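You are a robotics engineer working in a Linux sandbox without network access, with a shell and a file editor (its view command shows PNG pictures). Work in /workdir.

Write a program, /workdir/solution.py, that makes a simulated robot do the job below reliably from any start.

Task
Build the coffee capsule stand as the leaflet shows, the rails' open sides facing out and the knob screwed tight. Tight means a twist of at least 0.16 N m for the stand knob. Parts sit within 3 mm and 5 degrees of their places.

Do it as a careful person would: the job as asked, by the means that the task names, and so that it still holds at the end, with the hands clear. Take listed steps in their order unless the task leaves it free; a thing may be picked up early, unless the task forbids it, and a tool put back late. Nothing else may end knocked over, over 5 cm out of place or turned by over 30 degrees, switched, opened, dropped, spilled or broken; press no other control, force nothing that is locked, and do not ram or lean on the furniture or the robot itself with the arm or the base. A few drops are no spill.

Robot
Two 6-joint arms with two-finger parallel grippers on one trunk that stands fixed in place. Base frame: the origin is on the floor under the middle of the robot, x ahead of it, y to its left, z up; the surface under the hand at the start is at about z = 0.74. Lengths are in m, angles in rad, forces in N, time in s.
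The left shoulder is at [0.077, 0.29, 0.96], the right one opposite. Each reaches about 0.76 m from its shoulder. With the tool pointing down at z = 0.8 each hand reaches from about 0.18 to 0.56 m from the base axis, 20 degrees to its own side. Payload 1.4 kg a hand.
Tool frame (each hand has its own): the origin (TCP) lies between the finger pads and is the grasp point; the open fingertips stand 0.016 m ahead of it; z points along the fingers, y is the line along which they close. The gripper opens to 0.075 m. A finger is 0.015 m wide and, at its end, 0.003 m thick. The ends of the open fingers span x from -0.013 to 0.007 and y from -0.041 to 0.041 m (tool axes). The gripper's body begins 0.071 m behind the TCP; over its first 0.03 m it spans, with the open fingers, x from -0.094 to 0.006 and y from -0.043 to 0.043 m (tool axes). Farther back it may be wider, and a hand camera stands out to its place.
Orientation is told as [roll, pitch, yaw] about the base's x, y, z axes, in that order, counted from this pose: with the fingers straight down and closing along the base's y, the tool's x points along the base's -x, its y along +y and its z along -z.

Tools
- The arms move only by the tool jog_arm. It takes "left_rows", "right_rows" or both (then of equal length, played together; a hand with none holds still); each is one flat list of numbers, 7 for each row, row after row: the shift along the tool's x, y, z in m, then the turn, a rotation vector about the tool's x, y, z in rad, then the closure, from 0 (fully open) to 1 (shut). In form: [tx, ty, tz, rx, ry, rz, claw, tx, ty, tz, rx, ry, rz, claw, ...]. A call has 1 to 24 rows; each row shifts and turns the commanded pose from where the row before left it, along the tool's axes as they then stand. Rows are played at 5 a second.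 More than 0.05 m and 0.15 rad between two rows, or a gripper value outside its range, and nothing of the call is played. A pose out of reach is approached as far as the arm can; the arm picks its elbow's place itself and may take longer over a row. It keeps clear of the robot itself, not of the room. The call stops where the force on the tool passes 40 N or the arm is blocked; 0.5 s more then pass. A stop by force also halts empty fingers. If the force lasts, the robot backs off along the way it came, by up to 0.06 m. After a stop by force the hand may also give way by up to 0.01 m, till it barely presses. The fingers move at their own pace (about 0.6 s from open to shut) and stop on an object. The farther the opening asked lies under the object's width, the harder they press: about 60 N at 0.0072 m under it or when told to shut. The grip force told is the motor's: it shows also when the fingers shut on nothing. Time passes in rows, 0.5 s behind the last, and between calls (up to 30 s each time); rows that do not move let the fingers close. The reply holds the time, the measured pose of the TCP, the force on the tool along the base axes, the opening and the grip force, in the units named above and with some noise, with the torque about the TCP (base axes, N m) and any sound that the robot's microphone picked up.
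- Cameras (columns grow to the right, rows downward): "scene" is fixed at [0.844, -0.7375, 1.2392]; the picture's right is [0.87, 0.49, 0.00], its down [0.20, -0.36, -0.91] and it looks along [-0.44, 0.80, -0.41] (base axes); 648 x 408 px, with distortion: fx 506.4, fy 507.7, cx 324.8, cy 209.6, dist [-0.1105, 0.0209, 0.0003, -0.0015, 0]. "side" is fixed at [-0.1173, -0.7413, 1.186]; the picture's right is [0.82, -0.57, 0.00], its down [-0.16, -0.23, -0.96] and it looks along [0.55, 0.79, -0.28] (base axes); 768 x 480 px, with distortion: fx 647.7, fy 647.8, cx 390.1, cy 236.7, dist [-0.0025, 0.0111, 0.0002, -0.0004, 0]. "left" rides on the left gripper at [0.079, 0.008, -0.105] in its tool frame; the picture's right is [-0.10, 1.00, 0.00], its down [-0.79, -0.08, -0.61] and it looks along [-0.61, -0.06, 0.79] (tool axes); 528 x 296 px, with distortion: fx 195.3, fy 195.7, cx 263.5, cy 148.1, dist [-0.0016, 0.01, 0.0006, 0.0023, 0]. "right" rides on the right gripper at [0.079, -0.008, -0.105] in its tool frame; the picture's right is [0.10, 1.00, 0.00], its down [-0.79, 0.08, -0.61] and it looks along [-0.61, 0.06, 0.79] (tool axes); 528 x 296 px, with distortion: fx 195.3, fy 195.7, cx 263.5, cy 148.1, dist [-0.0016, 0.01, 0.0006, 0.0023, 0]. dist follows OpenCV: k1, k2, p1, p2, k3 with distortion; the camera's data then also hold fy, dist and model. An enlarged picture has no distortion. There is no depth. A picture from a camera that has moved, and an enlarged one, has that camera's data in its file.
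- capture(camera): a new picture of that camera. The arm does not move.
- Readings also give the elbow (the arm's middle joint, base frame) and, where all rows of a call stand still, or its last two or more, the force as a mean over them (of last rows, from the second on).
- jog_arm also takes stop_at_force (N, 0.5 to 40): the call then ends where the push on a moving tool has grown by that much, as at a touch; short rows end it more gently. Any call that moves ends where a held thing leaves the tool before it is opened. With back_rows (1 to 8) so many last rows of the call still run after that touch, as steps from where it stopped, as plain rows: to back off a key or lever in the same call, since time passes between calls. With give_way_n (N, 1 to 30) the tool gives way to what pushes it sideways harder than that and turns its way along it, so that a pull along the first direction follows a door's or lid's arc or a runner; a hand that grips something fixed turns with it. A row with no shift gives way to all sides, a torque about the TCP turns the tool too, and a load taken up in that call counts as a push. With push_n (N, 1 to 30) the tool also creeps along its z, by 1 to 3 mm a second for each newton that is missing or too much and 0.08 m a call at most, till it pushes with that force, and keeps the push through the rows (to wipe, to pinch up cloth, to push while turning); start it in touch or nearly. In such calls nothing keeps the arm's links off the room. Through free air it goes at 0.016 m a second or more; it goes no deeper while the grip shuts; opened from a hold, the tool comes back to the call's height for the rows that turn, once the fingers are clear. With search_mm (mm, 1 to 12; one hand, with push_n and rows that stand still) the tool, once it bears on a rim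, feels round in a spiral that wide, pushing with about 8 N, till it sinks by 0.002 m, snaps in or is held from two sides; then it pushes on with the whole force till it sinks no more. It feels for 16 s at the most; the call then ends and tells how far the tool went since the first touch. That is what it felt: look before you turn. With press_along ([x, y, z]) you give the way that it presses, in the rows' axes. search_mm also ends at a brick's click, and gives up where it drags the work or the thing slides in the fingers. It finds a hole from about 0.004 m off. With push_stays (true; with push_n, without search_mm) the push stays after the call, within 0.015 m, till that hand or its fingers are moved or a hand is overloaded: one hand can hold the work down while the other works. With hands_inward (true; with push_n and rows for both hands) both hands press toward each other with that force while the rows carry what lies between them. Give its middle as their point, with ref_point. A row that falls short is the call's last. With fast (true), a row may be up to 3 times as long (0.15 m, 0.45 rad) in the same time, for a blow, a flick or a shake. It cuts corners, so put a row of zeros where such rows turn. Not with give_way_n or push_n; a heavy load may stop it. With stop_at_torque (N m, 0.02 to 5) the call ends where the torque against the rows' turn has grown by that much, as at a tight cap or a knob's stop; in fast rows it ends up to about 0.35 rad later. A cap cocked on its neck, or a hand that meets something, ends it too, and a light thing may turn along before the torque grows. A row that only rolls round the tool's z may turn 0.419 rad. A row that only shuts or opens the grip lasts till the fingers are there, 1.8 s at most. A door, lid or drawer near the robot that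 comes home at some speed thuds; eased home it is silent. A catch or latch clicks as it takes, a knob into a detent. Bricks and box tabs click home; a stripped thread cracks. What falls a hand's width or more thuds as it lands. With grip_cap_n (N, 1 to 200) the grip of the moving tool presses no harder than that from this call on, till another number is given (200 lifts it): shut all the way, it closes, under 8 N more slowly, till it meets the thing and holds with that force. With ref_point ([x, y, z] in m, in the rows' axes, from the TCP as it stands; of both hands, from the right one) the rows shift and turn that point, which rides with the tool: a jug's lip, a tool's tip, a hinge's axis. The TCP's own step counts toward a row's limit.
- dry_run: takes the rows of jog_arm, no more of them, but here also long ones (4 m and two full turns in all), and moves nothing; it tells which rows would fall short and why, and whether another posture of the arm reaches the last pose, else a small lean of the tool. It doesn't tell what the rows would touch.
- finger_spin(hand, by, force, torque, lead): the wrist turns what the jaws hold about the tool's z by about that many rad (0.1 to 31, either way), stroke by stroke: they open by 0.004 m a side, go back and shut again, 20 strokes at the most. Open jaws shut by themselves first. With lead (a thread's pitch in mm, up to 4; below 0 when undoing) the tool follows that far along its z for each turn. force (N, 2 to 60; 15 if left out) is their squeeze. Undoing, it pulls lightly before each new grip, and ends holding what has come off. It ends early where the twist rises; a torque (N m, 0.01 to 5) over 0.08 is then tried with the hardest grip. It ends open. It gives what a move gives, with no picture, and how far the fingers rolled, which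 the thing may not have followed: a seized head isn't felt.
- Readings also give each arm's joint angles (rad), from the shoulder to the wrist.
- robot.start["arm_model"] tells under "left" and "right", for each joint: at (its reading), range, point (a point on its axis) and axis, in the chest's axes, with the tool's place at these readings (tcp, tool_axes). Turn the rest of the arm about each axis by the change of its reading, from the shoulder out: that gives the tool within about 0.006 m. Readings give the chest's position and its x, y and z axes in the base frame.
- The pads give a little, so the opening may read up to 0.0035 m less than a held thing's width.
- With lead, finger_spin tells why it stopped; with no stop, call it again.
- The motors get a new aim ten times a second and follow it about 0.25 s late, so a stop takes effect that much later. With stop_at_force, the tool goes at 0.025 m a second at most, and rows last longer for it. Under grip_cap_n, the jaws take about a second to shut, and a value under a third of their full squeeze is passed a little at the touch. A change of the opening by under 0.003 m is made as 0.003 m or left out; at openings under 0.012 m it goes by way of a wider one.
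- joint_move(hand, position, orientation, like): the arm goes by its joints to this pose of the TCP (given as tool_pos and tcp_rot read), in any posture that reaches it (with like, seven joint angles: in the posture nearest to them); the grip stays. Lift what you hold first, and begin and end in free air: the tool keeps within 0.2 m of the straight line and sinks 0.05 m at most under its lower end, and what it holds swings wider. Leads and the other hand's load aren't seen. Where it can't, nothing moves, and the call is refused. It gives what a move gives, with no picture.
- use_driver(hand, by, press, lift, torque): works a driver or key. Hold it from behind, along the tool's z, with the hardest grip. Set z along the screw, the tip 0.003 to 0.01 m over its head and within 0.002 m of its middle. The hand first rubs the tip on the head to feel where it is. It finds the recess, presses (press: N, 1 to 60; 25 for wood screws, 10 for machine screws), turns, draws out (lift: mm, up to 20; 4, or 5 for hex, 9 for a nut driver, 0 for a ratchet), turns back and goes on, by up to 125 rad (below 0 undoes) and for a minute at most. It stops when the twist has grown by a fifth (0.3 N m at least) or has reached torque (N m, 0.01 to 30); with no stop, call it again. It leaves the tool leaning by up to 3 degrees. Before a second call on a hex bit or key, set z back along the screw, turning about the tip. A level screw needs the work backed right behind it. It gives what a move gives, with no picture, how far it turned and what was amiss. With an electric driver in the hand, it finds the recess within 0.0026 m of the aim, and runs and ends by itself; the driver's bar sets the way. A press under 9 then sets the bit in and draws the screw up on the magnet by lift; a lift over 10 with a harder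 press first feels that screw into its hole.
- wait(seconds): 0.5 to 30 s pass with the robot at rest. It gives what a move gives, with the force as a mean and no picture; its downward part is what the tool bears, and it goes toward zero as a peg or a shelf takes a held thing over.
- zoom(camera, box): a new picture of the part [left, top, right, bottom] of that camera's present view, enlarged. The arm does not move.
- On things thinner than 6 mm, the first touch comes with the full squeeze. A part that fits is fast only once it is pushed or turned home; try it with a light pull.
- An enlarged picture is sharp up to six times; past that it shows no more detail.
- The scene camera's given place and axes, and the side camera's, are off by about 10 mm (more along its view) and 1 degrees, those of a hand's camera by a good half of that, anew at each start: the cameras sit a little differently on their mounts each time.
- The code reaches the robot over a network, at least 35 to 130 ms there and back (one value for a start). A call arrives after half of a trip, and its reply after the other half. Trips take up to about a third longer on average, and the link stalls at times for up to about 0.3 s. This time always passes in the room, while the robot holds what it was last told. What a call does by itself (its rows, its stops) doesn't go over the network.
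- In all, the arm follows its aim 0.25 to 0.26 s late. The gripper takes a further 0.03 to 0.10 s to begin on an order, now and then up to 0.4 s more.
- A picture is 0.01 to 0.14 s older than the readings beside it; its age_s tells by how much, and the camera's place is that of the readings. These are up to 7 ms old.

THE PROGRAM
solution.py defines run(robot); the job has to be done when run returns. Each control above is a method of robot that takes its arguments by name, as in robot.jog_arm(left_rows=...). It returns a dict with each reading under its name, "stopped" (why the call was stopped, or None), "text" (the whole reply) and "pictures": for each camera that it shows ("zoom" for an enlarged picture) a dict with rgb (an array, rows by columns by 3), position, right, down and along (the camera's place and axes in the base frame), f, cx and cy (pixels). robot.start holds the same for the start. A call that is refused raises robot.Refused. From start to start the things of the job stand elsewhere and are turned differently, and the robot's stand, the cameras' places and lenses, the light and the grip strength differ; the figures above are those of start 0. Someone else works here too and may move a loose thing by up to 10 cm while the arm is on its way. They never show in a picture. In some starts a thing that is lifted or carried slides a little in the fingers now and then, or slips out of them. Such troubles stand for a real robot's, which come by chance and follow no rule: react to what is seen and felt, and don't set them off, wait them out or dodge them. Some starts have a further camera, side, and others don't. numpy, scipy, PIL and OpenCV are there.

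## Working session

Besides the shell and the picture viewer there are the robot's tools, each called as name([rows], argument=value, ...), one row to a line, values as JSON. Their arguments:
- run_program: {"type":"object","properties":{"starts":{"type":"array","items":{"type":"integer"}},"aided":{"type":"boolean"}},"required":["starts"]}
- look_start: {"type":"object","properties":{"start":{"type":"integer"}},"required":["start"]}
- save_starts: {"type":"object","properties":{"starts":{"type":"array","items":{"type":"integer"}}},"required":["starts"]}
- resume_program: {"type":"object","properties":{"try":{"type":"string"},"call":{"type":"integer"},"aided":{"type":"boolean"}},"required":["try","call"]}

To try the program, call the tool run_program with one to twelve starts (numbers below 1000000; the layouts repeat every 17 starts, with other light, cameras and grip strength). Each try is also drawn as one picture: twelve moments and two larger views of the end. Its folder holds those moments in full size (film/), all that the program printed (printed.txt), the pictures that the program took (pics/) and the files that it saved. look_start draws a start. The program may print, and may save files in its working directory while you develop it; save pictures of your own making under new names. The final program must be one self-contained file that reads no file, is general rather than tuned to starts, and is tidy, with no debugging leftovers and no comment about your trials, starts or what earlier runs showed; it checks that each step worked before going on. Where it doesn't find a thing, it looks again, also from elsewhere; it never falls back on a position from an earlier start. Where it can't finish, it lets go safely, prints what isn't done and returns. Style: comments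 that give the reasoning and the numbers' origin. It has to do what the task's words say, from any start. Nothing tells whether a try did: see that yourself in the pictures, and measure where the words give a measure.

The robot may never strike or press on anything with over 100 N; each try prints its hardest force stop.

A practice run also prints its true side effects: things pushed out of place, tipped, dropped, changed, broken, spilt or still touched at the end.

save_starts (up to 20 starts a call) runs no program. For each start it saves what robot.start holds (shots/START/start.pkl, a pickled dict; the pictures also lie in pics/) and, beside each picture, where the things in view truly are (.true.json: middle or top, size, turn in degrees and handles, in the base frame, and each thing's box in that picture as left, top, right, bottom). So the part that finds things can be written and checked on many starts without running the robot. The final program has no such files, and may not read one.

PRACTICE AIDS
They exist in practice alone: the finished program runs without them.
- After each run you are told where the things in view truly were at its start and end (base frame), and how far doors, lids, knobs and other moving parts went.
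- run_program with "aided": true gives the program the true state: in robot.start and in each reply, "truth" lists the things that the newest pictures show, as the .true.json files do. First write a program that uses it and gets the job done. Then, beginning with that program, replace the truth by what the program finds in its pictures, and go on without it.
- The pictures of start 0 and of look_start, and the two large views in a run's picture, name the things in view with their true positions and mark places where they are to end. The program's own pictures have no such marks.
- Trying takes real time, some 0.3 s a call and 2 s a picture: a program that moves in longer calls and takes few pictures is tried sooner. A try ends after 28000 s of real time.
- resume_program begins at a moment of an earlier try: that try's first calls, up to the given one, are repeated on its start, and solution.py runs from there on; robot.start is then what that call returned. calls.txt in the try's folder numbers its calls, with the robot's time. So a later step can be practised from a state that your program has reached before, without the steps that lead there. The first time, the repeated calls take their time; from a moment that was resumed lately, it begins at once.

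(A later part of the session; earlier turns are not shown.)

```bash
cd /workdir && ls && ls dev && ls runs | tail -20 && wc -l solution.py dev/[a-h]_*.py && cat dev/drop1.py && cat dev/dbg.py
```

```text
__pycache__
dev
dryall
lg
lg2
lg3
mont.py
peek.py
pics
rng
runs
shots
solution.py
start0
tools_truth.py
v
a_geom.py
b_shapes.py
c_vision.py
cal.pkl
d_arm.py
dbg.py
drop.py
drop1.py
dry.py
drydrop.py
drynear.py
e_bench.py
ed.py
f_find.py
g_hands.py
h_job.py
k0.py
lint.py
mk.sh
old12
old13
old14
prof.py
rep.py
show.py
t1.py
t10.py
t11.py
t12.py
t13.py
t14.py
t15.py
t16.py
t17.py
t18.py
t19.py
t2.py
t20.py
t21.py
t22.py
t23.py
t24.py
t25.py
t26.py
t27.py
t3.py
t4.py
t5.py
t6.py
t7.py
t8.py
t9.py
x1.py
x2.py
x3.py
x4.py
x5.py
x6.py
xs.py
031_start61
032_start10
032_start12
032_start13
032_start2
032_start4
032_start8
033_start201
033_start202
033_start203
033_start204
033_start205
033_start206
033_start207
033_start208
033_start209
033_start210
033_start211
033_start212
034_start211
  2546 solution.py
    91 dev/a_geom.py
   239 dev/b_shapes.py
   265 dev/c_vision.py
   288 dev/d_arm.py
   272 dev/e_bench.py
   260 dev/f_find.py
   473 dev/g_hands.py
   495 dev/h_job.py
  4929 total

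# ---- practice with parts let fall on purpose ----
LIMIT[:]=40,1500; Finder.ROUNDS=5
DROPS=[]; SKIP=set(); TRIES={}
def truth_log(tag):
    with open('truth.pkl','ab') as f: pickle.dump((SPY.n,tag,SPY.truth),f)
_carry=Hands.carry
def carry(s,arm,goal):
    p=arm.load; rng=np.random.default_rng(int(abs(SPY.start['left_tool_pos'][0])*1e4)+len(DROPS))
    k0=int(abs(SPY.start['left_tool_pos'][1])*1e4)%4
    if p not in s.rails or len(DROPS)>=3 or (p is not DROPS[0] if DROPS else sum(bool(r.seat) for r in s.rails)<k0): return _carry(s,arm,goal)
    DROPS.append(p); p.failures=0
    if rng.random()<.15:
        aims=[arm.reading_for(T) for T in steps(arm.pose,raised(arm.pose,.025),.01,1)]; aims+=aims[-1:]*2; k=3; how='lift'
    else:
        s.lift(arm); aims=[]; last=arm.pose
        for T in s.route(arm,goal@inv(p.local),.2) or s.route(arm,goal@inv(p.local),.02): aims+=[arm.reading_for(X) for X in steps(last,T,.036,.135)]; last=T
        k=min(len(aims),int(rng.choice([1,2,3,4,5,6,7]))); aims=(aims+aims[-1:]*2)[:k+2]; how=f'travel {k}'
    rows=[]
    for i,(A,B) in enumerate(itertools.pairwise([arm.aim,*aims])):
        d=inv(A)@B; rows+=[*d[:3,3],*rotvec(d[:3,:3]),1 if i<k else 1-(p.width+10)/75]
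    arm.reply=SPY.jog_arm(**{arm.side+'_rows':[float(v) for v in rows]}); arm.aim=arm.read if arm.reply['stopped'] else aims[-1]; arm.gap=p.width+10
    arm.play([arm.aim]*5); outside('scene',p.place*[1,1,0]+[0,0,.8],.45,'drop')
    print(f'[{SPY.n}] DROP',how,p.name,(p.place-s.board.place)/MM,'->',[x for x in tru(p.name.split()[0]) if p.name!='rail' or x[2]>5]); truth_log(p.name)
    raise Trouble('dropped')
Hands.carry=carry
_todo=Job.to_do
Job.to_do=lambda s:[p for p in _todo(s) if p not in SKIP]
_search=Finder.search
def search(s,p,*a,**k):
    if _search(s,p,*a,**k): return True
    if p in s.parts: print(f'[{SPY.n}] NOT FOUND',p.name); SKIP.add(p); s.parts.remove(p); raise Next()
Finder.search=search; GONE=[]
class Next(Exception): pass
def bodies_of(s): return [s.board,s.foot,s.ring,s.black,*s.rails,s.cream,s.knob,s.left.hand,s.right.hand,s.left.camera,s.right.camera]
_hun=Finder.hunches
def hun(s,arm,view,part,lift):
    if part in bodies_of(s): record(s,arm,[view],{part:None}); truth_log('hunch')
    return _hun(s,arm,view,part,lift)
Finder.hunches=hun
_adv=Job.advance
def adv(s):
    try: _adv(s)
    except Next: pass
    if s.at_hand and s.at_hand.failures>7: raise Abort()
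    if DROPS and s.to_do()[0] not in s.rails: print('RAILS DONE' if not SKIP else 'RAIL MISSING'); raise Abort()
Job.advance=adv
def screw(s,arm): print('REACHED SCREW'); raise Abort()
Job.screw=screw


# ======================= development aids (not part of the final program) =======================
import os, time, pickle
np.set_printoptions(precision=2,suppress=True,linewidth=200)
import builtins
def print(*a,**k):
    with open('log.txt','a') as f: builtins.print(*a,**k,file=f)
SC=np.r_[[MM]*3,[DEG]*3]
class Abort(BaseException): pass
LIMIT=[6,1300]
class Spy:
    def __init__(s,r): s.r=r; s.start=r.start; s.Refused=r.Refused; s.n=0; s.bad=0; s.truth=r.start.get('truth'); s.t0=time.time()
    def __getattr__(s,name):
        def call(**k):
            if s.bad>LIMIT[0] or s.n>LIMIT[1]: raise Abort()
            s.n+=1; r=getattr(s.r,name)(**k)
            if r.get('truth'): s.truth=r['truth']
            if name!='zoom':
                x=[l for l in r['text'].split('\n') if not l.startswith(('left_','right_','chest','time_s','taken','head pan')) and 'joints allow' not in l and not l.startswith('stops so far')]
                if x: print(f'   [{s.n}] ',' | '.join(x)[:400])
            return r
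        return call
def tru(word):
    return [(t['centre'],t.get('yaw'),t.get('tilt')) for t in SPY.truth or [] if word in t['name']]
def draw(view,traces):
    im=(255*(view.rgb/255.)**.8).astype(np.uint8)
    for t in traces:
        if t.view is view:
            for p,h in zip(t.pixels,t.hits()):
                x,y=np.round(p).astype(int)
                if 0<=x<im.shape[1] and 0<=y<im.shape[0]: im[y,x]=(0,255,255) if h else (255,0,255)
    return im
def snap(traces,tag=''):
    V=list(dict.fromkeys(t.view for t in traces)); os.makedirs('d',exist_ok=True)
    if V:
        im=np.hstack([draw(v,traces) for v in V]); cv2.putText(im,f'{SPY.n} {tag}',(4,290),0,.5,(255,255,0),1); cv2.imwrite(f'd/{SPY.n:04d}{tag}.png',im[...,::-1])
def outside(cam,X,size,tag):
    p=SPY.start['pictures'].get(cam)
    if p is None: return
    c=apply(inv(campose0(p)),X); K=np.array([[p['f'],0,p['cx']],[0,p['fy'],p['cy']],[0,0,1]])
    (u,v)=cv2.projectPoints(c[None],np.zeros(3),np.zeros(3),K,np.array(p['dist'],float))[0].ravel(); r=size/2*p['f']/c[2]; h,w=p['rgb'].shape[:2]
    try: im=SPY.zoom(camera=cam,box=[max(0,u-r),max(0,v-r),min(w,u+r),min(h,v+r)])['pictures']['zoom']['rgb'].copy()
    except SPY.Refused: return
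    os.makedirs('d',exist_ok=True); cv2.putText(im,f'{SPY.n} {tag}',(4,20),0,.6,(255,255,0),1); cv2.imwrite(f'd/o{SPY.n:04d}{tag}.png',im[...,::-1])
campose0=camera_pose

import traceback
np.set_printoptions(precision=1)
def st(arm): return f"{arm.side[0]} lead {arm.lead[:3]/MM} gap {arm.opening:.1f}"
def ps(p): return f'{p.name} {p.place/MM} tilt {tilt_of(p.pose)/DEG:.1f} yaw {bearing_of(p.pose[:3,0])/DEG:.0f}' if p.known else p.name+' lost'
def spy(cls,name,after):
    f=getattr(cls,name)
    def g(s,*a,**k):
        t=time.process_time(); r=f(s,*a,**k); x=after(s,r,*a); t=time.process_time()-t
        if x: print(f'[{SPY.n}] {name}',' '.join(str(x).split()),f'({t:.0f}s)' if t>2 else '')
        return r
    setattr(cls,name,g)
_meas=Bench.measure
def bodies_of(s): return [s.board,*s.parts,s.left.hand,s.right.hand,s.left.camera,s.right.camera]
def record(s,arm,views,parts):
    B=bodies_of(s)
    with open('states.pkl','ab') as f: pickle.dump(dict(n=SPY.n,arm=arm.side,views=len(views),state=[(b.local,B.index(b.parent) if b.parent else None) for b in B],parts={B.index(p):d for p,d in parts.items()},
        load=[a.load and B.index(a.load) for a in s.arms],read=arm.read,err=arm.error.at(arm.read),opening=[a.opening for a in s.arms]),f)
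def meas(s,arm,views,parts):
    record(s,arm,views,parts); T=arm.pose; P={p:p.local for p in parts or {}}; tr=_meas(s,arm,views,parts); snap(tr)
    names=list(dict.fromkeys(x.body for x in tr if x.body.name!='holder')); d=lambda a,b:'%.1f/%.1f'%(norm(offset(a,b)[:3])/MM,norm(offset(a,b)[3:])/DEG)
    print(f'  [{SPY.n}] look',arm.side[0],d(T,arm.pose),' '.join(f"{'*'*(b is arm.load)}{b.name[:5]}:{100*share_met(tr,b):.0f}"+(f'({d(P[b],b.local)})' if b in P else '') for b in names))
    if arm.load and 'swivel' in [f.name for f in traceback.extract_stack()]: print(f'[{SPY.n}] in hand lean {lean_of(inv(arm.load.local))/DEG:.0f} pad {apply(inv(arm.load.local),PAD)/MM} met {share_met(tr,arm.load):.2f}')
    return tr
Bench.measure=meas
_fit=fit
def fit(views,bodies,*a):
    tr=_fit(views,bodies,*a)
    if traceback.extract_stack()[-2].name=='confirm' and tr:
        m=min(share_met([t]) for t in tr)
        if m>.65: print(f'  [{SPY.n}] try',ps(bodies[0]),f'{m:.2f}',len(tr)); snap(tr,f'c{m*100:.0f}')
    return tr
spy(Finder,'first_fix',lambda s,r,arm,*a:f'{r} {offset(arm.read,arm.pose)/SC} mat {arm.mat_colour}')
spy(Bench,'find_mount',lambda s,r,arm,v:f'{r} {offset(arm.told_mount,arm.camera.local)/SC}')
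spy(Finder,'find_board',lambda s,r:f'{s.board.place/MM}')
spy(Finder,'search',lambda s,r,p,*a:ps(p))
spy(Hands,'plan',lambda s,r,p,*a:f'{p.name} '+(f'{r[0].side} lean {lean_of(r[1])/DEG:.0f} z {apply(r[1],PAD)[2]/MM:.0f} from {wrap(heading_of(p.pose@r[1]))/DEG:.0f} to {r[2].name} {wrap(heading_of(r[2].pose@r[1]))/DEG:.0f}' if r else 'NONE'))
spy(Hands,'grasp',lambda s,r,arm,p,h:st(arm)+f' off {offset(h,inv(p.local))/SC}')
spy(Hands,'lower',lambda s,r,arm,*a:f'{r/MM:.1f} '+st(arm))
spy(Job,'start_thread',lambda s,r,arm,*a:f'{s.knob.local[2,3]/MM:.1f}')
spy(Job,'find_stand',lambda s,r:ps(s.foot))
spy(Job,'find_turn',lambda s,r,a:ps(s.black))
spy(Job,'stand_up',lambda s,r,p:'.')
spy(Hands,'shove',lambda s,r,p:'.')
spy(Hands,'put_aside',lambda s,r,arm:'.')
spy(Hands,'swivel',lambda s,r,arm:f'lean {lean_of(inv(arm.load.local))/DEG:.0f} pad {apply(inv(arm.load.local),PAD)/MM}')
spy(Hands,'landing',lambda s,r,arm,*a:f'{(r[:3,3]-s.board.place)/MM} tilt {tilt_of(r)/DEG:.0f} in hand {lean_of(inv(arm.load.local))/DEG:.0f}')
spy(Job,'turn_carousel',lambda s,r,arm,a:f'{a/DEG:.0f} '+st(arm))
spy(Job,'twist_read',lambda s,r,arm:f'{r} lead {arm.lead[5]/DEG:.1f} h {heading_of(arm.pose)/DEG:.1f} at {(s.knob.place-s.foot.place)/MM} F {arm.value("ft_force")}')
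spy(Job,'tighten',lambda s,r,arm,f:f'{r:.2f} friction {f}')
spy(Job,'inspect',lambda s,r,arm,p=None:ps(p) if p else 'stand')
_bi=Job.sits_in
def bi(s,p,seat):
    r=_bi(s,p,seat); d=offset(seat.pose,p.pose)
    if r or (norm(d[:3])<.02 and (p in s.rails or abs(d[5])<(.8 if p is s.cream else .27))): print(f'[{SPY.n}] sits',p.name,r,d/SC)
    return r
Job.sits_in=bi
_ti=Trouble.__init__
def ti(s,*a):
    SPY.bad+=1; _ti(s,*a); print(f'[{SPY.n}] TROUBLE',*a,'<'.join(f.name for f in traceback.extract_stack()[-2:4:-1] if f.name!='g')[:90])
Trouble.__init__=ti
_run=run
def run(robot):
    global SPY
    SPY=Spy(robot)
    try: _run(SPY)
    except Abort: print('ABORT')
    finally: print('cpu %.0f wall %.0f'%(time.process_time(),time.time()-SPY.t0))
```

run_program(starts=[1,3,5,6,7,9,11,14], aided=true)

```text
start 1: the program ran to its end; ended at 582 s after 568 calls; force stops 0; side effects: none; picture: runs/035_start1/film.png
truly, at the start (base frame, m): thrust bearing middle [0.355, 0.085, 0.756], turned 68.0 degrees; black stand disc middle [0.241, 0.007, 0.764], turned -177.0 degrees; capsule rail middle [0.428, -0.22, 0.821], turned -90.0 degrees; capsule rail middle [0.428, -0.32, 0.821], turned -90.0 degrees; capsule rail middle [0.328, -0.22, 0.821], turned -90.0 degrees; capsule rail middle [0.328, -0.32, 0.821], turned -90.0 degrees; cream stand disc middle [0.519, 0.2, 0.764], turned 68.0 degrees; stand knob middle [0.277, -0.123, 0.763], turned -122.0 degrees; capsule stand foot middle [0.41, -0.05, 0.845], turned -90.0 degrees; green work board middle [0.38, -0.05, 0.752], turned -90.0 degrees
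truly, at the end (base frame, m): thrust bearing middle [0.41, -0.05, 0.926], turned 41.0 degrees; black stand disc middle [0.241, 0.007, 0.764], turned -177.0 degrees; capsule rail middle [0.428, -0.22, 0.821], turned -90.0 degrees; capsule rail middle [0.428, -0.32, 0.821], turned -90.0 degrees; capsule rail middle [0.328, -0.22, 0.821], turned -90.0 degrees; capsule rail middle [0.328, -0.32, 0.821], turned -90.0 degrees; cream stand disc middle [0.519, 0.2, 0.764], turned 68.0 degrees; stand knob middle [0.277, -0.123, 0.763], turned -122.0 degrees; capsule stand foot middle [0.41, -0.05, 0.845], turned -90.0 degrees; green work board middle [0.38, -0.05, 0.752], turned -90.0 degrees
truly, parts that move: letter box door of flat 8 turns from 0 (shut) to 88 (open) degrees: 0 at the start, 0 to 0 on the way, 0 at the end; letter flap of flat 8 turns from 0 (shut) to 80 (open) degrees: -0 at the start, -0 to -0 on the way, -0 at the end; letter box door of flat 6 turns from 0 (shut) to 88 (open) degrees: 0 at the start, 0 to 0 on the way, 0 at the end; letter flap of flat 6 turns from 0 (shut) to 80 (open) degrees: -0 at the start, -0 to -0 on the way, -0 at the end; letter box lock of flat 7 turns from 0 (shut) to 90 (open) degrees: 0 at the start, 0 to 0 on the way, 0 at the end; letter box lock of flat 8 turns from 0 (shut) to 90 (open) degrees: 0 at the start, 0 to 0 on the way, 0 at the end; letter box lock of flat 5 turns from 0 (shut) to 90 (open) degrees: 0 at the start, 0 to 0 on the way, 0 at the end; letter box door of flat 7 turns from 0 (shut) to 88 (open) degrees: 0 at the start, 0 to 0 on the way, 0 at the end
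solution.py:533: RuntimeWarning: invalid value encountered in scalar divide
  return np.linalg.eigvalsh((self.across.T * weights) @ self.across)[0] / weights.sum()

start 3: the program ran to its end; ended at 533 s after 414 calls; force stops 0; side effects: none; picture: runs/035_start3/film.png
truly, at the start (base frame, m): thrust bearing middle [0.293, 0.039, 0.756], turned 18.0 degrees; black stand disc middle [0.312, 0.236, 0.764], turned -122.0 degrees; capsule rail middle [0.478, -0.17, 0.821], turned -90.0 degrees; capsule rail middle [0.478, -0.27, 0.821], turned -90.0 degrees; capsule rail middle [0.378, -0.17, 0.821], turned -90.0 degrees; capsule rail middle [0.378, -0.27, 0.821], turned -90.0 degrees; cream stand disc middle [0.579, 0.186, 0.764], turned -132.0 degrees; stand knob middle [0.368, -0.019, 0.763], turned 144.0 degrees; capsule stand foot middle [0.46, 0.0, 0.845], turned -90.0 degrees; green work board middle [0.43, 0.0, 0.752], turned -90.0 degrees
truly, at the end (base frame, m): thrust bearing middle [0.46, 0.0, 0.772], turned -8.0 degrees; black stand disc middle [0.46, 0.001, 0.789], turned 85.0 degrees; capsule rail middle [0.464, 0.042, 0.845], turned 173.0 degrees; capsule rail middle [0.458, -0.031, 0.846], turned -5.0 degrees; capsule rail middle [0.502, -0.003, 0.845], turned 86.0 degrees; capsule rail middle [0.419, 0.005, 0.845], turned -97.0 degrees; cream stand disc middle [0.579, 0.186, 0.764], turned -132.0 degrees; stand knob middle [0.368, -0.018, 0.763], turned 144.0 degrees; capsule stand foot middle [0.46, 0.0, 0.845], turned -90.0 degrees; green work board middle [0.43, 0.0, 0.752], turned -90.0 degrees; capsule stand leaflet middle [0.802, -0.023, 0.873], turned -84.0 degrees
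truly, parts that move: letter box door of flat 8 turns from 0 (shut) to 88 (open) degrees: 0 at the start, 0 to 0 on the way, 0 at the end; letter flap of flat 8 turns from 0 (shut) to 80 (open) degrees: -0 at the start, -0 to -0 on the way, -0 at the end; letter box door of flat 6 turns from 0 (shut) to 88 (open) degrees: 0 at the start, 0 to 0 on the way, 0 at the end; letter box lock of flat 8 turns from 0 (shut) to 90 (open) degrees: 0 at the start, 0 to 0 on the way, 0 at the end; letter flap of flat 6 turns from 0 (shut) to 80 (open) degrees: -0 at the start, -0 to -0 on the way, -0 at the end; letter box lock of flat 6 turns from 0 (shut) to 90 (open) degrees: 0 at the start, 0 to 0 on the way, 0 at the end; letter box lock of flat 7 turns from 0 (shut) to 90 (open) degrees: 0 at the start, 0 to 0 on the way, 0 at the end; letter box lock of flat 5 turns from 0 (shut) to 90 (open) degrees: 0 at the start, 0 to 0 on the way, 0 at the end

start 5: the program ran to its end; ended at 898 s after 771 calls; force stops 0; side effects: none; picture: runs/035_start5/film.png
truly, at the start (base frame, m): thrust bearing middle [0.265, 0.11, 0.754], turned 53.0 degrees; black stand disc middle [0.355, 0.326, 0.764], turned -123.0 degrees; capsule rail middle [0.478, -0.17, 0.821], turned -90.0 degrees; capsule rail middle [0.478, -0.27, 0.821], turned -90.0 degrees; capsule rail middle [0.378, -0.17, 0.821], turned -90.0 degrees; capsule rail middle [0.378, -0.27, 0.821], turned -90.0 degrees; cream stand disc middle [0.563, 0.188, 0.764], turned -116.0 degrees; stand knob middle [0.351, 0.084, 0.763], turned -80.0 degrees; letter box door of flat 8 middle [0.292, -0.596, 1.007], turned to 0.0 degrees (shut 0.0, open 88.0); letter flap of flat 8 middle [0.292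, -0.596, 1.04], turned to -0.0 degrees (shut 0.0, open 80.0); letter box lock of flat 8 middle [0.192, -0.61, 0.99], turned to 0.0 degrees (shut 0.0, open 90.0); letter box door of flat 6 middle [0.292, -0.596, 1.132], turned to 0.0 degrees (shut 0.0, open 88.0); letter flap of flat 6 middle [0.292, -0.596, 1.165], turned to -0.0 degrees (shut 0.0, open 80.0); letter box lock of flat 7 middle [0.462, -0.61, 0.99], turned to 0.0 degrees (shut 0.0, open 90.0); capsule stand foot middle [0.46, 0.0, 0.845], turned -90.0 degrees; green work board middle [0.43, 0.0, 0.752], turned -90.0 degrees
truly, at the end (base frame, m): thrust bearing middle [0.46, 0.0, 0.772], turned -103.0 degrees; black stand disc middle [0.46, 0.001, 0.789], turned -94.0 degrees; capsule rail middle [0.458, -0.031, 0.846], turned -4.0 degrees; capsule rail middle [0.419, 0.004, 0.845], turned -96.0 degrees; capsule rail middle [0.502, -0.002, 0.845], turned 86.0 degrees; capsule rail middle [0.463, 0.042, 0.845], turned 175.0 degrees; cream stand disc middle [0.563, 0.188, 0.764], turned -116.0 degrees; stand knob middle [0.351, 0.084, 0.763], turned -80.0 degrees; capsule stand foot middle [0.46, 0.0, 0.845], turned -90.0 degrees; green work board middle [0.43, 0.0, 0.752], turned -90.0 degrees
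truly, parts that move: letter box door of flat 8 turns from 0 (shut) to 88 (open) degrees: 0 at the start, 0 to 0 on the way, 0 at the end; letter flap of flat 8 turns from 0 (shut) to 80 (open) degrees: -0 at the start, -0 to -0 on the way, -0 at the end; letter box lock of flat 8 turns from 0 (shut) to 90 (open) degrees: 0 at the start, 0 to 0 on the way, 0 at the end; letter box door of flat 6 turns from 0 (shut) to 88 (open) degrees: 0 at the start, 0 to 0 on the way, 0 at the end; letter flap of flat 6 turns from 0 (shut) to 80 (open) degrees: -0 at the start, -0 to -0 on the way, -0 at the end; letter box lock of flat 7 turns from 0 (shut) to 90 (open) degrees: 0 at the start, 0 to 0 on the way, 0 at the end; letter box lock of flat 5 turns from 0 (shut) to 90 (open) degrees: 0 at the start, 0 to 0 on the way, 0 at the end; letter box door of flat 7 turns from 0 (shut) to 88 (open) degrees: 0 at the start, 0 to 0 on the way, 0 at the end

start 6: the program ran to its end; ended at 1150 s after 886 calls; force stops 0; side effects: none; picture: runs/035_start6/film.png
truly, at the start (base frame, m): thrust bearing middle [0.569, -0.179, 0.756], turned -73.0 degrees; black stand disc middle [0.322, 0.065, 0.764], turned 83.0 degrees; capsule rail middle [0.478, -0.27, 0.821], turned -90.0 degrees; capsule rail middle [0.478, -0.37, 0.821], turned -90.0 degrees; capsule rail middle [0.378, -0.27, 0.821], turned -90.0 degrees; capsule rail middle [0.378, -0.37, 0.821], turned -90.0 degrees; cream stand disc middle [0.531, 0.141, 0.764], turned 16.0 degrees; stand knob middle [0.346, -0.106, 0.763], turned 158.0 degrees; letter box door of flat 8 middle [0.292, -0.696, 1.007], turned to 0.0 degrees (shut 0.0, open 88.0); letter flap of flat 8 middle [0.292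, -0.696, 1.04], turned to -0.0 degrees (shut 0.0, open 80.0); green work board middle [0.43, -0.1, 0.752], turned -90.0 degrees; capsule stand foot middle [0.46, -0.1, 0.845], turned -90.0 degrees; letter box door of flat 7 middle [0.562, -0.696, 1.007], turned to 0.0 degrees (shut 0.0, open 88.0); letter flap of flat 7 middle [0.562, -0.696, 1.04], turned to -0.0 degrees (shut 0.0, open 80.0); letter box door of flat 5 middle [0.562, -0.696, 1.132], turned to 0.0 degrees (shut 0.0, open 88.0)
truly, at the end (base frame, m): thrust bearing middle [0.46, -0.1, 0.772], turned -43.0 degrees; black stand disc middle [0.461, -0.1, 0.789], turned -176.0 degrees; capsule rail middle [0.464, -0.136, 0.846], turned 4.0 degrees; capsule rail middle [0.429, -0.102, 0.846], turned -86.0 degrees; capsule rail middle [0.493, -0.097, 0.846], turned 94.0 degrees; capsule rail middle [0.458, -0.058, 0.845], turned -177.0 degrees; cream stand disc middle [0.531, 0.141, 0.764], turned 15.0 degrees; stand knob middle [0.346, -0.106, 0.763], turned 158.0 degrees; capsule stand foot middle [0.46, -0.1, 0.845], turned -90.0 degrees; green work board middle [0.43, -0.1, 0.752], turned -90.0 degrees
truly, parts that move: letter box door of flat 8 turns from 0 (shut) to 88 (open) degrees: 0 at the start, 0 to 0 on the way, 0 at the end; letter flap of flat 8 turns from 0 (shut) to 80 (open) degrees: -0 at the start, -0 to -0 on the way, -0 at the end; letter box door of flat 7 turns from 0 (shut) to 88 (open) degrees: 0 at the start, 0 to 0 on the way, 0 at the end; letter flap of flat 7 turns from 0 (shut) to 80 (open) degrees: -0 at the start, -0 to -0 on the way, -0 at the end; letter box door of flat 5 turns from 0 (shut) to 88 (open) degrees: 0 at the start, 0 to 0 on the way, 0 at the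 end; letter flap of flat 5 turns from 0 (shut) to 80 (open) degrees: -0 at the start, -0 to -0 on the way, -0 at the end; letter box door of flat 3 turns from 0 (shut) to 88 (open) degrees: 0 at the start, 0 to 0 on the way, 0 at the end

start 7: the program ran to its end; ended at 779 s after 593 calls; force stops 0; side effects: none; picture: runs/035_start7/film.png
truly, at the start (base frame, m): thrust bearing middle [0.407, 0.13, 0.756], turned 89.0 degrees; black stand disc middle [0.309, 0.325, 0.764], turned -145.0 degrees; capsule rail middle [0.478, -0.17, 0.821], turned -90.0 degrees; capsule rail middle [0.478, -0.27, 0.821], turned -90.0 degrees; capsule rail middle [0.378, -0.17, 0.821], turned -90.0 degrees; capsule rail middle [0.378, -0.27, 0.821], turned -90.0 degrees; cream stand disc middle [0.536, 0.292, 0.764], turned -160.0 degrees; stand knob middle [0.34, -0.033, 0.763], turned 112.0 degrees; capsule stand foot middle [0.46, 0.0, 0.845], turned -90.0 degrees; green work board middle [0.43, 0.0, 0.752], turned -90.0 degrees
truly, at the end (base frame, m): thrust bearing middle [0.46, 0.0, 0.772], turned 62.0 degrees; black stand disc middle [0.46, 0.0, 0.789], turned -95.0 degrees; capsule rail middle [0.463, 0.032, 0.846], turned 175.0 degrees; capsule rail middle [0.419, 0.003, 0.845], turned -97.0 degrees; capsule rail middle [0.502, -0.003, 0.845], turned 86.0 degrees; capsule rail middle [0.402, 0.15, 0.758], turned -97.0 degrees; cream stand disc middle [0.536, 0.292, 0.764], turned -160.0 degrees; stand knob middle [0.34, -0.033, 0.763], turned 112.0 degrees; green work board middle [0.43, 0.0, 0.752], turned -90.0 degrees; capsule stand foot middle [0.46, 0.0, 0.845], turned -90.0 degrees
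truly, parts that move: letter box door of flat 7 turns from 0 (shut) to 88 (open) degrees: 0 at the start, 0 to 0 on the way, 0 at the end; letter box lock of flat 7 turns from 0 (shut) to 90 (open) degrees: 0 at the start, 0 to 0 on the way, 0 at the end; letter box door of flat 8 turns from 0 (shut) to 88 (open) degrees: 0 at the start, 0 to 0 on the way, 0 at the end; letter flap of flat 8 turns from 0 (shut) to 80 (open) degrees: -0 at the start, -0 to -0 on the way, -0 at the end; letter box door of flat 6 turns from 0 (shut) to 88 (open) degrees: 0 at the start, 0 to 0 on the way, 0 at the end; letter box lock of flat 8 turns from 0 (shut) to 90 (open) degrees: 0 at the start, 0 to 0 on the way, 0 at the end; letter box lock of flat 5 turns from 0 (shut) to 90 (open) degrees: 0 at the start, 0 to 0 on the way, 0 at the end; letter flap of flat 7 turns from 0 (shut) to 80 (open) degrees: -0 at the start, -0 to -0 on the way, -0 at the end

start 9: the program ran to its end; ended at 951 s after 703 calls; force stops 0; side effects: none; picture: runs/035_start9/film.png
truly, at the start (base frame, m): thrust bearing middle [0.265, 0.074, 0.754], turned 81.0 degrees; black stand disc middle [0.325, 0.32, 0.764], turned -174.0 degrees; capsule rail middle [0.478, -0.17, 0.821], turned -90.0 degrees; capsule rail middle [0.478, -0.27, 0.821], turned -90.0 degrees; capsule rail middle [0.378, -0.17, 0.821], turned -90.0 degrees; capsule rail middle [0.378, -0.27, 0.821], turned -90.0 degrees; cream stand disc middle [0.521, 0.278, 0.764], turned -156.0 degrees; stand knob middle [0.312, 0.007, 0.763], turned -42.0 degrees; green work board middle [0.43, 0.0, 0.752], turned -90.0 degrees; capsule stand foot middle [0.46, 0.0, 0.845], turned -90.0 degrees
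truly, at the end (base frame, m): thrust bearing middle [0.46, 0.001, 0.772], turned -46.0 degrees; black stand disc middle [0.459, 0.0, 0.789], turned -99.0 degrees; capsule rail middle [0.466, 0.042, 0.845], turned 171.0 degrees; capsule rail middle [0.453, -0.041, 0.845], turned -8.0 degrees; capsule rail middle [0.478, -0.27, 0.821], turned -89.0 degrees; capsule rail middle [0.5, -0.006, 0.845], turned 82.0 degrees; cream stand disc middle [0.521, 0.278, 0.764], turned -156.0 degrees; stand knob middle [0.309, 0.003, 0.763], turned -43.0 degrees; capsule stand foot middle [0.46, 0.001, 0.845], turned -90.0 degrees; green work board middle [0.43, 0.0, 0.752], turned -90.0 degrees; letter box door of flat 7 middle [0.562, -0.596, 1.007], turned to 0.0 degrees (shut 0.0, open 88.0); letter box lock of flat 7 middle [0.462, -0.61, 0.99], turned to 0.0 degrees (shut 0.0, open 90.0); letter flap of flat 7 middle [0.562, -0.596, 1.04], turned to -0.0 degrees (shut 0.0, open 80.0); letter box door of flat 8 middle [0.292, -0.596, 1.007], turned to 0.0 degrees (shut 0.0, open 88.0); letter box lock of flat 5 middle [0.462, -0.61, 1.115], turned to 0.0 degrees (shut 0.0, open 90.0); letter box door of flat 5 middle [0.562, -0.596, 1.132], turned to 0.0 degrees (shut 0.0, open 88.0)
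truly, parts that move: letter box door of flat 8 turns from 0 (shut) to 88 (open) degrees: 0 at the start, 0 to 0 on the way, 0 at the end; letter flap of flat 8 turns from 0 (shut) to 80 (open) degrees: -0 at the start, -0 to -0 on the way, -0 at the end; letter box door of flat 6 turns from 0 (shut) to 88 (open) degrees: 0 at the start, 0 to 0 on the way, 0 at the end; letter box lock of flat 8 turns from 0 (shut) to 90 (open) degrees: 0 at the start, 0 to 0 on the way, 0 at the end; letter flap of flat 6 turns from 0 (shut) to 80 (open) degrees: -0 at the start, -0 to -0 on the way, -0 at the end; letter box lock of flat 7 turns from 0 (shut) to 90 (open) degrees: 0 at the start, 0 to 0 on the way, 0 at the end; letter box lock of flat 5 turns from 0 (shut) to 90 (open) degrees: 0 at the start, 0 to 0 on the way, 0 at the end; letter box door of flat 7 turns from 0 (shut) to 88 (open) degrees: 0 at the start, 0 to 0 on the way, 0 at the end

start 11: the program ran to its end; ended at 893 s after 778 calls; force stops 0; side effects: none; picture: runs/035_start11/film.png
truly, at the start (base frame, m): thrust bearing middle [0.336, 0.022, 0.756], turned -114.0 degrees; black stand disc middle [0.366, 0.359, 0.764], turned 165.0 degrees; capsule rail middle [0.528, -0.07, 0.821], turned -90.0 degrees; capsule rail middle [0.528, -0.17, 0.821], turned -90.0 degrees; capsule rail middle [0.428, -0.07, 0.821], turned -90.0 degrees; capsule rail middle [0.428, -0.17, 0.821], turned -90.0 degrees; cream stand disc middle [0.583, 0.29, 0.764], turned -153.0 degrees; stand knob middle [0.366, 0.115, 0.763], turned -45.0 degrees; green work board middle [0.48, 0.1, 0.752], turned -90.0 degrees; capsule stand foot middle [0.51, 0.1, 0.845], turned -90.0 degrees; letter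 box door of flat 8 middle [0.342, -0.496, 1.007], turned to 0.0 degrees (shut 0.0, open 88.0); letter flap of flat 8 middle [0.342, -0.496, 1.04], turned to -0.0 degrees (shut 0.0, open 80.0); letter box lock of flat 8 middle [0.242, -0.51, 0.99], turned to 0.0 degrees (shut 0.0, open 90.0); letter box door of flat 6 middle [0.342, -0.496, 1.132], turned to 0.0 degrees (shut 0.0, open 88.0); letter box lock of flat 6 middle [0.242, -0.51, 1.115], turned to 0.0 degrees (shut 0.0, open 90.0); letter flap of flat 6 middle [0.342, -0.496, 1.165], turned to -0.0 degrees (shut 0.0, open 80.0)
truly, at the end (base frame, m): thrust bearing middle [0.511, 0.1, 0.772], turned -90.0 degrees; black stand disc middle [0.51, 0.101, 0.789], turned -2.0 degrees; capsule rail middle [0.512, 0.142, 0.845], turned 177.0 degrees; capsule rail middle [0.469, 0.103, 0.845], turned -93.0 degrees; capsule rail middle [0.542, 0.099, 0.846], turned 88.0 degrees; capsule rail middle [0.509, 0.064, 0.846], turned 178.0 degrees; cream stand disc middle [0.583, 0.29, 0.764], turned -153.0 degrees; stand knob middle [0.366, 0.113, 0.763], turned -49.0 degrees; capsule stand foot middle [0.51, 0.1, 0.845], turned -90.0 degrees; green work board middle [0.48, 0.1, 0.752], turned -90.0 degrees; capsule stand leaflet middle [0.862, -0.027, 0.873], turned -87.0 degrees
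truly, parts that move: letter box door of flat 8 turns from 0 (shut) to 88 (open) degrees: 0 at the start, 0 to 0 on the way, 0 at the end; letter flap of flat 8 turns from 0 (shut) to 80 (open) degrees: -0 at the start, -0 to -0 on the way, -0 at the end; letter box lock of flat 8 turns from 0 (shut) to 90 (open) degrees: 0 at the start, 0 to 0 on the way, 0 at the end; letter box door of flat 6 turns from 0 (shut) to 88 (open) degrees: 0 at the start, 0 to 0 on the way, 0 at the end; letter box lock of flat 6 turns from 0 (shut) to 90 (open) degrees: 0 at the start, 0 to 0 on the way, 0 at the end; letter flap of flat 6 turns from 0 (shut) to 80 (open) degrees: -0 at the start, -0 to -0 on the way, -0 at the end; letter box lock of flat 7 turns from 0 (shut) to 90 (open) degrees: 0 at the start, 0 to 0 on the way, 0 at the end; letter box lock of flat 5 turns from 0 (shut) to 90 (open) degrees: 0 at the start, 0 to 0 on the way, 0 at the end

start 14: the program ran to its end; ended at 905 s after 804 calls; force stops 0; side effects: none; picture: runs/035_start14/film.png
truly, at the start (base frame, m): thrust bearing middle [0.367, 0.091, 0.756], turned 12.0 degrees; black stand disc middle [0.313, 0.22, 0.764], turned 25.0 degrees; capsule rail middle [0.478, -0.22, 0.821], turned -90.0 degrees; capsule rail middle [0.478, -0.32, 0.821], turned -90.0 degrees; capsule rail middle [0.378, -0.22, 0.821], turned -90.0 degrees; capsule rail middle [0.378, -0.32, 0.821], turned -90.0 degrees; cream stand disc middle [0.573, 0.21, 0.764], turned 125.0 degrees; stand knob middle [0.336, 0.006, 0.763], turned -60.0 degrees; letter box door of flat 8 middle [0.292, -0.646, 1.007], turned to 0.0 degrees (shut 0.0, open 88.0); letter flap of flat 8 middle [0.292, -0.646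, 1.04], turned to -0.0 degrees (shut 0.0, open 80.0); letter box door of flat 6 middle [0.292, -0.646, 1.132], turned to 0.0 degrees (shut 0.0, open 88.0); letter box lock of flat 6 middle [0.192, -0.66, 1.115], turned to 0.0 degrees (shut 0.0, open 90.0); letter flap of flat 6 middle [0.292, -0.646, 1.165], turned to -0.0 degrees (shut 0.0, open 80.0); letter box lock of flat 7 middle [0.462, -0.66, 0.99], turned to 0.0 degrees (shut 0.0, open 90.0); letter box lock of flat 5 middle [0.462, -0.66, 1.115], turned to 0.0 degrees (shut 0.0, open 90.0); letter box door of flat 7 middle [0.562, -0.646, 1.007], turned to 0.0 degrees (shut 0.0, open 88.0)
truly, at the end (base frame, m): thrust bearing middle [0.46, -0.05, 0.772], turned 9.0 degrees; black stand disc middle [0.46, -0.049, 0.789], turned 170.0 degrees; capsule rail middle [0.467, -0.013, 0.846], turned 170.0 degrees; capsule rail middle [0.419, -0.042, 0.845], turned -101.0 degrees; capsule rail middle [0.492, -0.055, 0.846], turned 80.0 degrees; capsule rail middle [0.454, -0.085, 0.846], turned -11.0 degrees; cream stand disc middle [0.573, 0.21, 0.764], turned 125.0 degrees; stand knob middle [0.336, 0.006, 0.763], turned -60.0 degrees; capsule stand foot middle [0.46, -0.05, 0.845], turned -90.0 degrees; green work board middle [0.43, -0.05, 0.752], turned -90.0 degrees; capsule stand leaflet middle [0.822, -0.072, 0.873], turned -92.0 degrees
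truly, parts that move: letter box door of flat 8 turns from 0 (shut) to 88 (open) degrees: 0 at the start, 0 to 0 on the way, 0 at the end; letter flap of flat 8 turns from 0 (shut) to 80 (open) degrees: -0 at the start, -0 to -0 on the way, -0 at the end; letter box door of flat 6 turns from 0 (shut) to 88 (open) degrees: 0 at the start, 0 to 0 on the way, 0 at the end; letter box lock of flat 6 turns from 0 (shut) to 90 (open) degrees: 0 at the start, 0 to 0 on the way, 0 at the end; letter flap of flat 6 turns from 0 (shut) to 80 (open) degrees: -0 at the start, -0 to -0 on the way, -0 at the end; letter box lock of flat 7 turns from 0 (shut) to 90 (open) degrees: 0 at the start, 0 to 0 on the way, 0 at the end; letter box lock of flat 5 turns from 0 (shut) to 90 (open) degrees: 0 at the start, 0 to 0 on the way, 0 at the end; letter box door of flat 7 turns from 0 (shut) to 88 (open) degrees: 0 at the start, 0 to 0 on the way, 0 at the end
```

```bash
cd /workdir; cat lg3; for s in 1 3 5 6 7 9 11 14; do echo "== $s"; grep -E "TROUBLE|DROP|RAILS DONE|RAIL MISSING|NOT FOUND|ABORT|not done|Not done" runs/035_start$s/log.txt | cut -c1-190; done
```

```text
#!/bin/bash
# lg3 RUN [from] : only the events of recoveries
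/workdir/lg $1 400 | awk -F'[][]' -v a=${2:-0} '$2+0>=a || !/^ *\[/' | grep "DROP\|TROUBLE\|search\|NOT FOUND\|shove\|swivel\|landing\|inspect rail\|Stopped\|ABORT" | grep -v "TROUBLE dropped" | sed 's/<advance.*//;s/<adv.*//;s/\[ /[/g;s/\.[0-9]* / /g;s/search //;s/TROUBLE /!/;s/the rail is not where it should be/notwhere/;s/-> .*//' | cut -c1-${3:-90} | tr '\n' ';'; echo
== 1
[81] TROUBLE the bearing is not in its seat inspect<mount<advance<adv<build
[147] TROUBLE the bearing is not where it should be sight<grasp<make_reachable<mount<advance<adv<build
[181] TROUBLE the bearing is not where it should be sight<grasp<make_reachable<mount<advance<adv<build
[214] TROUBLE the bearing is not where it should be sight<grasp<make_reachable<mount<advance<adv<build
[248] TROUBLE the bearing is not where it should be sight<grasp<make_reachable<mount<advance<adv<build
[283] TROUBLE the bearing is not where it should be sight<grasp<make_reachable<mount<advance<adv<build
[316] TROUBLE the bearing is not where it should be sight<grasp<make_reachable<mount<advance<adv<build
[350] TROUBLE the bearing is not where it should be sight<grasp<make_reachable<mount<advance<adv<build
[385] TROUBLE the bearing is not where it should be sight<grasp<make_reachable<mount<advance<adv<build
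[418] TROUBLE the bearing is not where it should be sight<grasp<make_reachable<mount<advance<adv<build
[451] TROUBLE the bearing is not where it should be sight<grasp<make_reachable<mount<advance<adv<build
[486] TROUBLE the bearing is not where it should be sight<grasp<make_reachable<mount<advance<adv<build
[568] NOT FOUND bearing
ABORT
== 3
[140] DROP travel 2 rail [-79.7 -84.9 116.4] -> [([0.394, -0.052, 0.782], -15.0, 74)]
[140] TROUBLE dropped carry<mount<advance<adv<build
[145] TROUBLE the black disc is not where it should be sight<sight_stand<inspect<recover<build
[182] DROP travel 2 rail [-69.  -40.5  87. ] -> [([0.38, -0.048, 0.78], -17.0, 73)]
[182] TROUBLE dropped carry<mount<advance<adv<build
[214] DROP lift rail [-80.  -46.   47.6] -> [([0.374, -0.044, 0.78], -18.0, 74)]
[214] TROUBLE dropped carry<mount<advance<adv<build
RAILS DONE
ABORT
== 5
[194] DROP travel 7 rail [ -0.9 -72.8 135.5] -> [([0.549, -0.123, 0.758], -123.0, 90)]
[194] TROUBLE dropped carry<mount<advance<adv<build
[437] DROP travel 6 rail [   1.3 -114.4  112.9] -> [([0.484, -0.099, 0.764], -56.0, 90)]
[437] TROUBLE dropped carry<mount<advance<adv<build
[597] DROP travel 7 rail [ -2.7 -97.  114.7] -> [([0.465, -0.081, 0.785], -13.0, 65)]
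[597] TROUBLE dropped carry<mount<advance<adv<build
[602] TROUBLE the black disc is not where it should be sight<sight_stand<inspect<recover<build
RAILS DONE
ABORT
== 6
[215] DROP travel 2 rail [   2.6 -118.6  132.5] -> [([0.499, -0.267, 0.769], -141.0, 97)]
[215] TROUBLE dropped carry<mount<advance<adv<build
[453] DROP travel 6 rail [   0.4 -100.4  104.8] -> [([0.48, -0.195, 0.805], -63.0, 74), ([0.43, -0.089, 0.846], -109.0, 9)]
[453] TROUBLE dropped carry<mount<advance<adv<build
[656] DROP travel 2 rail [  15.3 -128.4  101.1] -> [([0.519, -0.243, 0.766], -71.0, 97), ([0.429, -0.102, 0.846], -86.0, 9), ([0.493, -0.097, 0.846], 94.0, 9)]
[656] TROUBLE dropped carry<mount<advance<adv<build
[718] TROUBLE the rail is not where it should be sight<grasp<make_reachable<mount<advance<adv<build
RAILS DONE
ABORT
== 7
[249] DROP travel 7 rail [-26.1 -96.5 116.7] -> [([0.477, -0.095, 0.758], -54.0, 90)]
[249] TROUBLE dropped carry<mount<advance<adv<build
[277] TROUBLE something is in the right hand's way settle<grasp<make_reachable<mount<advance<adv<build
[305] TROUBLE something is in the right hand's way settle<grasp<make_reachable<mount<advance<adv<build
[385] TROUBLE something is in the right hand's way settle<grasp<make_reachable<mount<advance<adv<build
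[412] TROUBLE something is in the right hand's way settle<grasp<make_reachable<mount<advance<adv<build
[439] TROUBLE something is in the right hand's way settle<grasp<make_reachable<mount<advance<adv<build
[466] TROUBLE something is in the right hand's way settle<grasp<make_reachable<mount<advance<adv<build
[493] TROUBLE something is in the right hand's way settle<grasp<make_reachable<mount<advance<adv<build
[520] TROUBLE something is in the right hand's way settle<grasp<make_reachable<mount<advance<adv<build
[547] TROUBLE something is in the right hand's way settle<grasp<make_reachable<mount<advance<adv<build
ABORT
== 9
[62] TROUBLE the bearing is not where it should be sight<grasp<make_reachable<mount<advance<adv<build
[84] TROUBLE something is in the right hand's way settle<grasp<mount<advance<adv<build
[257] DROP travel 5 rail [  4.8 -92.3 143.2] -> [([0.407, -0.077, 0.758], 62.0, 90), ([0.409, 0.025, 0.844], -115.0, 14)]
[257] TROUBLE dropped carry<mount<advance<adv<build
[264] TROUBLE the rail is not in its seat inspect<recover<build
[417] DROP travel 2 rail [-27.1  21.9 111.9] -> [([0.362, 0.062, 0.775], -112.0, 108)]
[417] TROUBLE dropped carry<mount<advance<adv<build
[422] TROUBLE the black disc is not where it should be sight<sight_stand<inspect<recover<build
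[451] TROUBLE no clear way for the right arm go<travel<approach<grasp<make_reachable<mount<advance<adv<build
[470] TROUBLE no clear way for the right arm go<travel<approach<grasp<make_reachable<mount<advance<adv<build
[586] TROUBLE the rail is not where it should be sight<grasp<make_reachable<mount<advance<adv<build
ABORT
== 11
[90] TROUBLE the black disc is not where it should be sight<grasp<mount<advance<adv<build
[258] DROP lift rail [ -81.4 -270.7   89.3] -> []
[258] TROUBLE dropped carry<mount<advance<adv<build
[455] DROP travel 4 rail [  11.7 -156.1  104.8] -> [([0.542, 0.099, 0.846], 88.0, 9), ([0.583, -0.061, 0.765], 131.0, 85)]
[455] TROUBLE dropped carry<mount<advance<adv<build
[599] DROP travel 3 rail [  12.1 -176.6  103. ] -> [([0.542, 0.099, 0.846], 88.0, 9), ([0.573, -0.068, 0.766], 144.0, 85)]
[599] TROUBLE dropped carry<mount<advance<adv<build
RAILS DONE
ABORT
== 14
[245] DROP travel 7 rail [-22.5 -79.  119. ] -> [([0.464, -0.017, 0.846], 172.0, 9), ([0.481, -0.142, 0.758], -55.0, 90)]
[245] TROUBLE dropped carry<mount<advance<adv<build
[445] DROP travel 3 rail [   6.7 -166.1  103.9] -> [([0.492, -0.055, 0.846], 80.0, 9), ([0.507, -0.228, 0.768], -50.0, 97)]
[445] TROUBLE dropped carry<mount<advance<adv<build
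[477] TROUBLE the right arm stopped: stopped in row 4 (right hand): the held thing left the tool; the commanded pose is now the measured one play<move<go<travel<lay_down<put_aside<make_reach
[616] DROP travel 1 rail [   7.9 -206.5   91.6] -> [([0.492, -0.055, 0.846], 80.0, 9), ([0.554, -0.271, 0.758], -51.0, 90)]
[616] TROUBLE dropped carry<mount<advance<adv<build
RAILS DONE
ABORT
```

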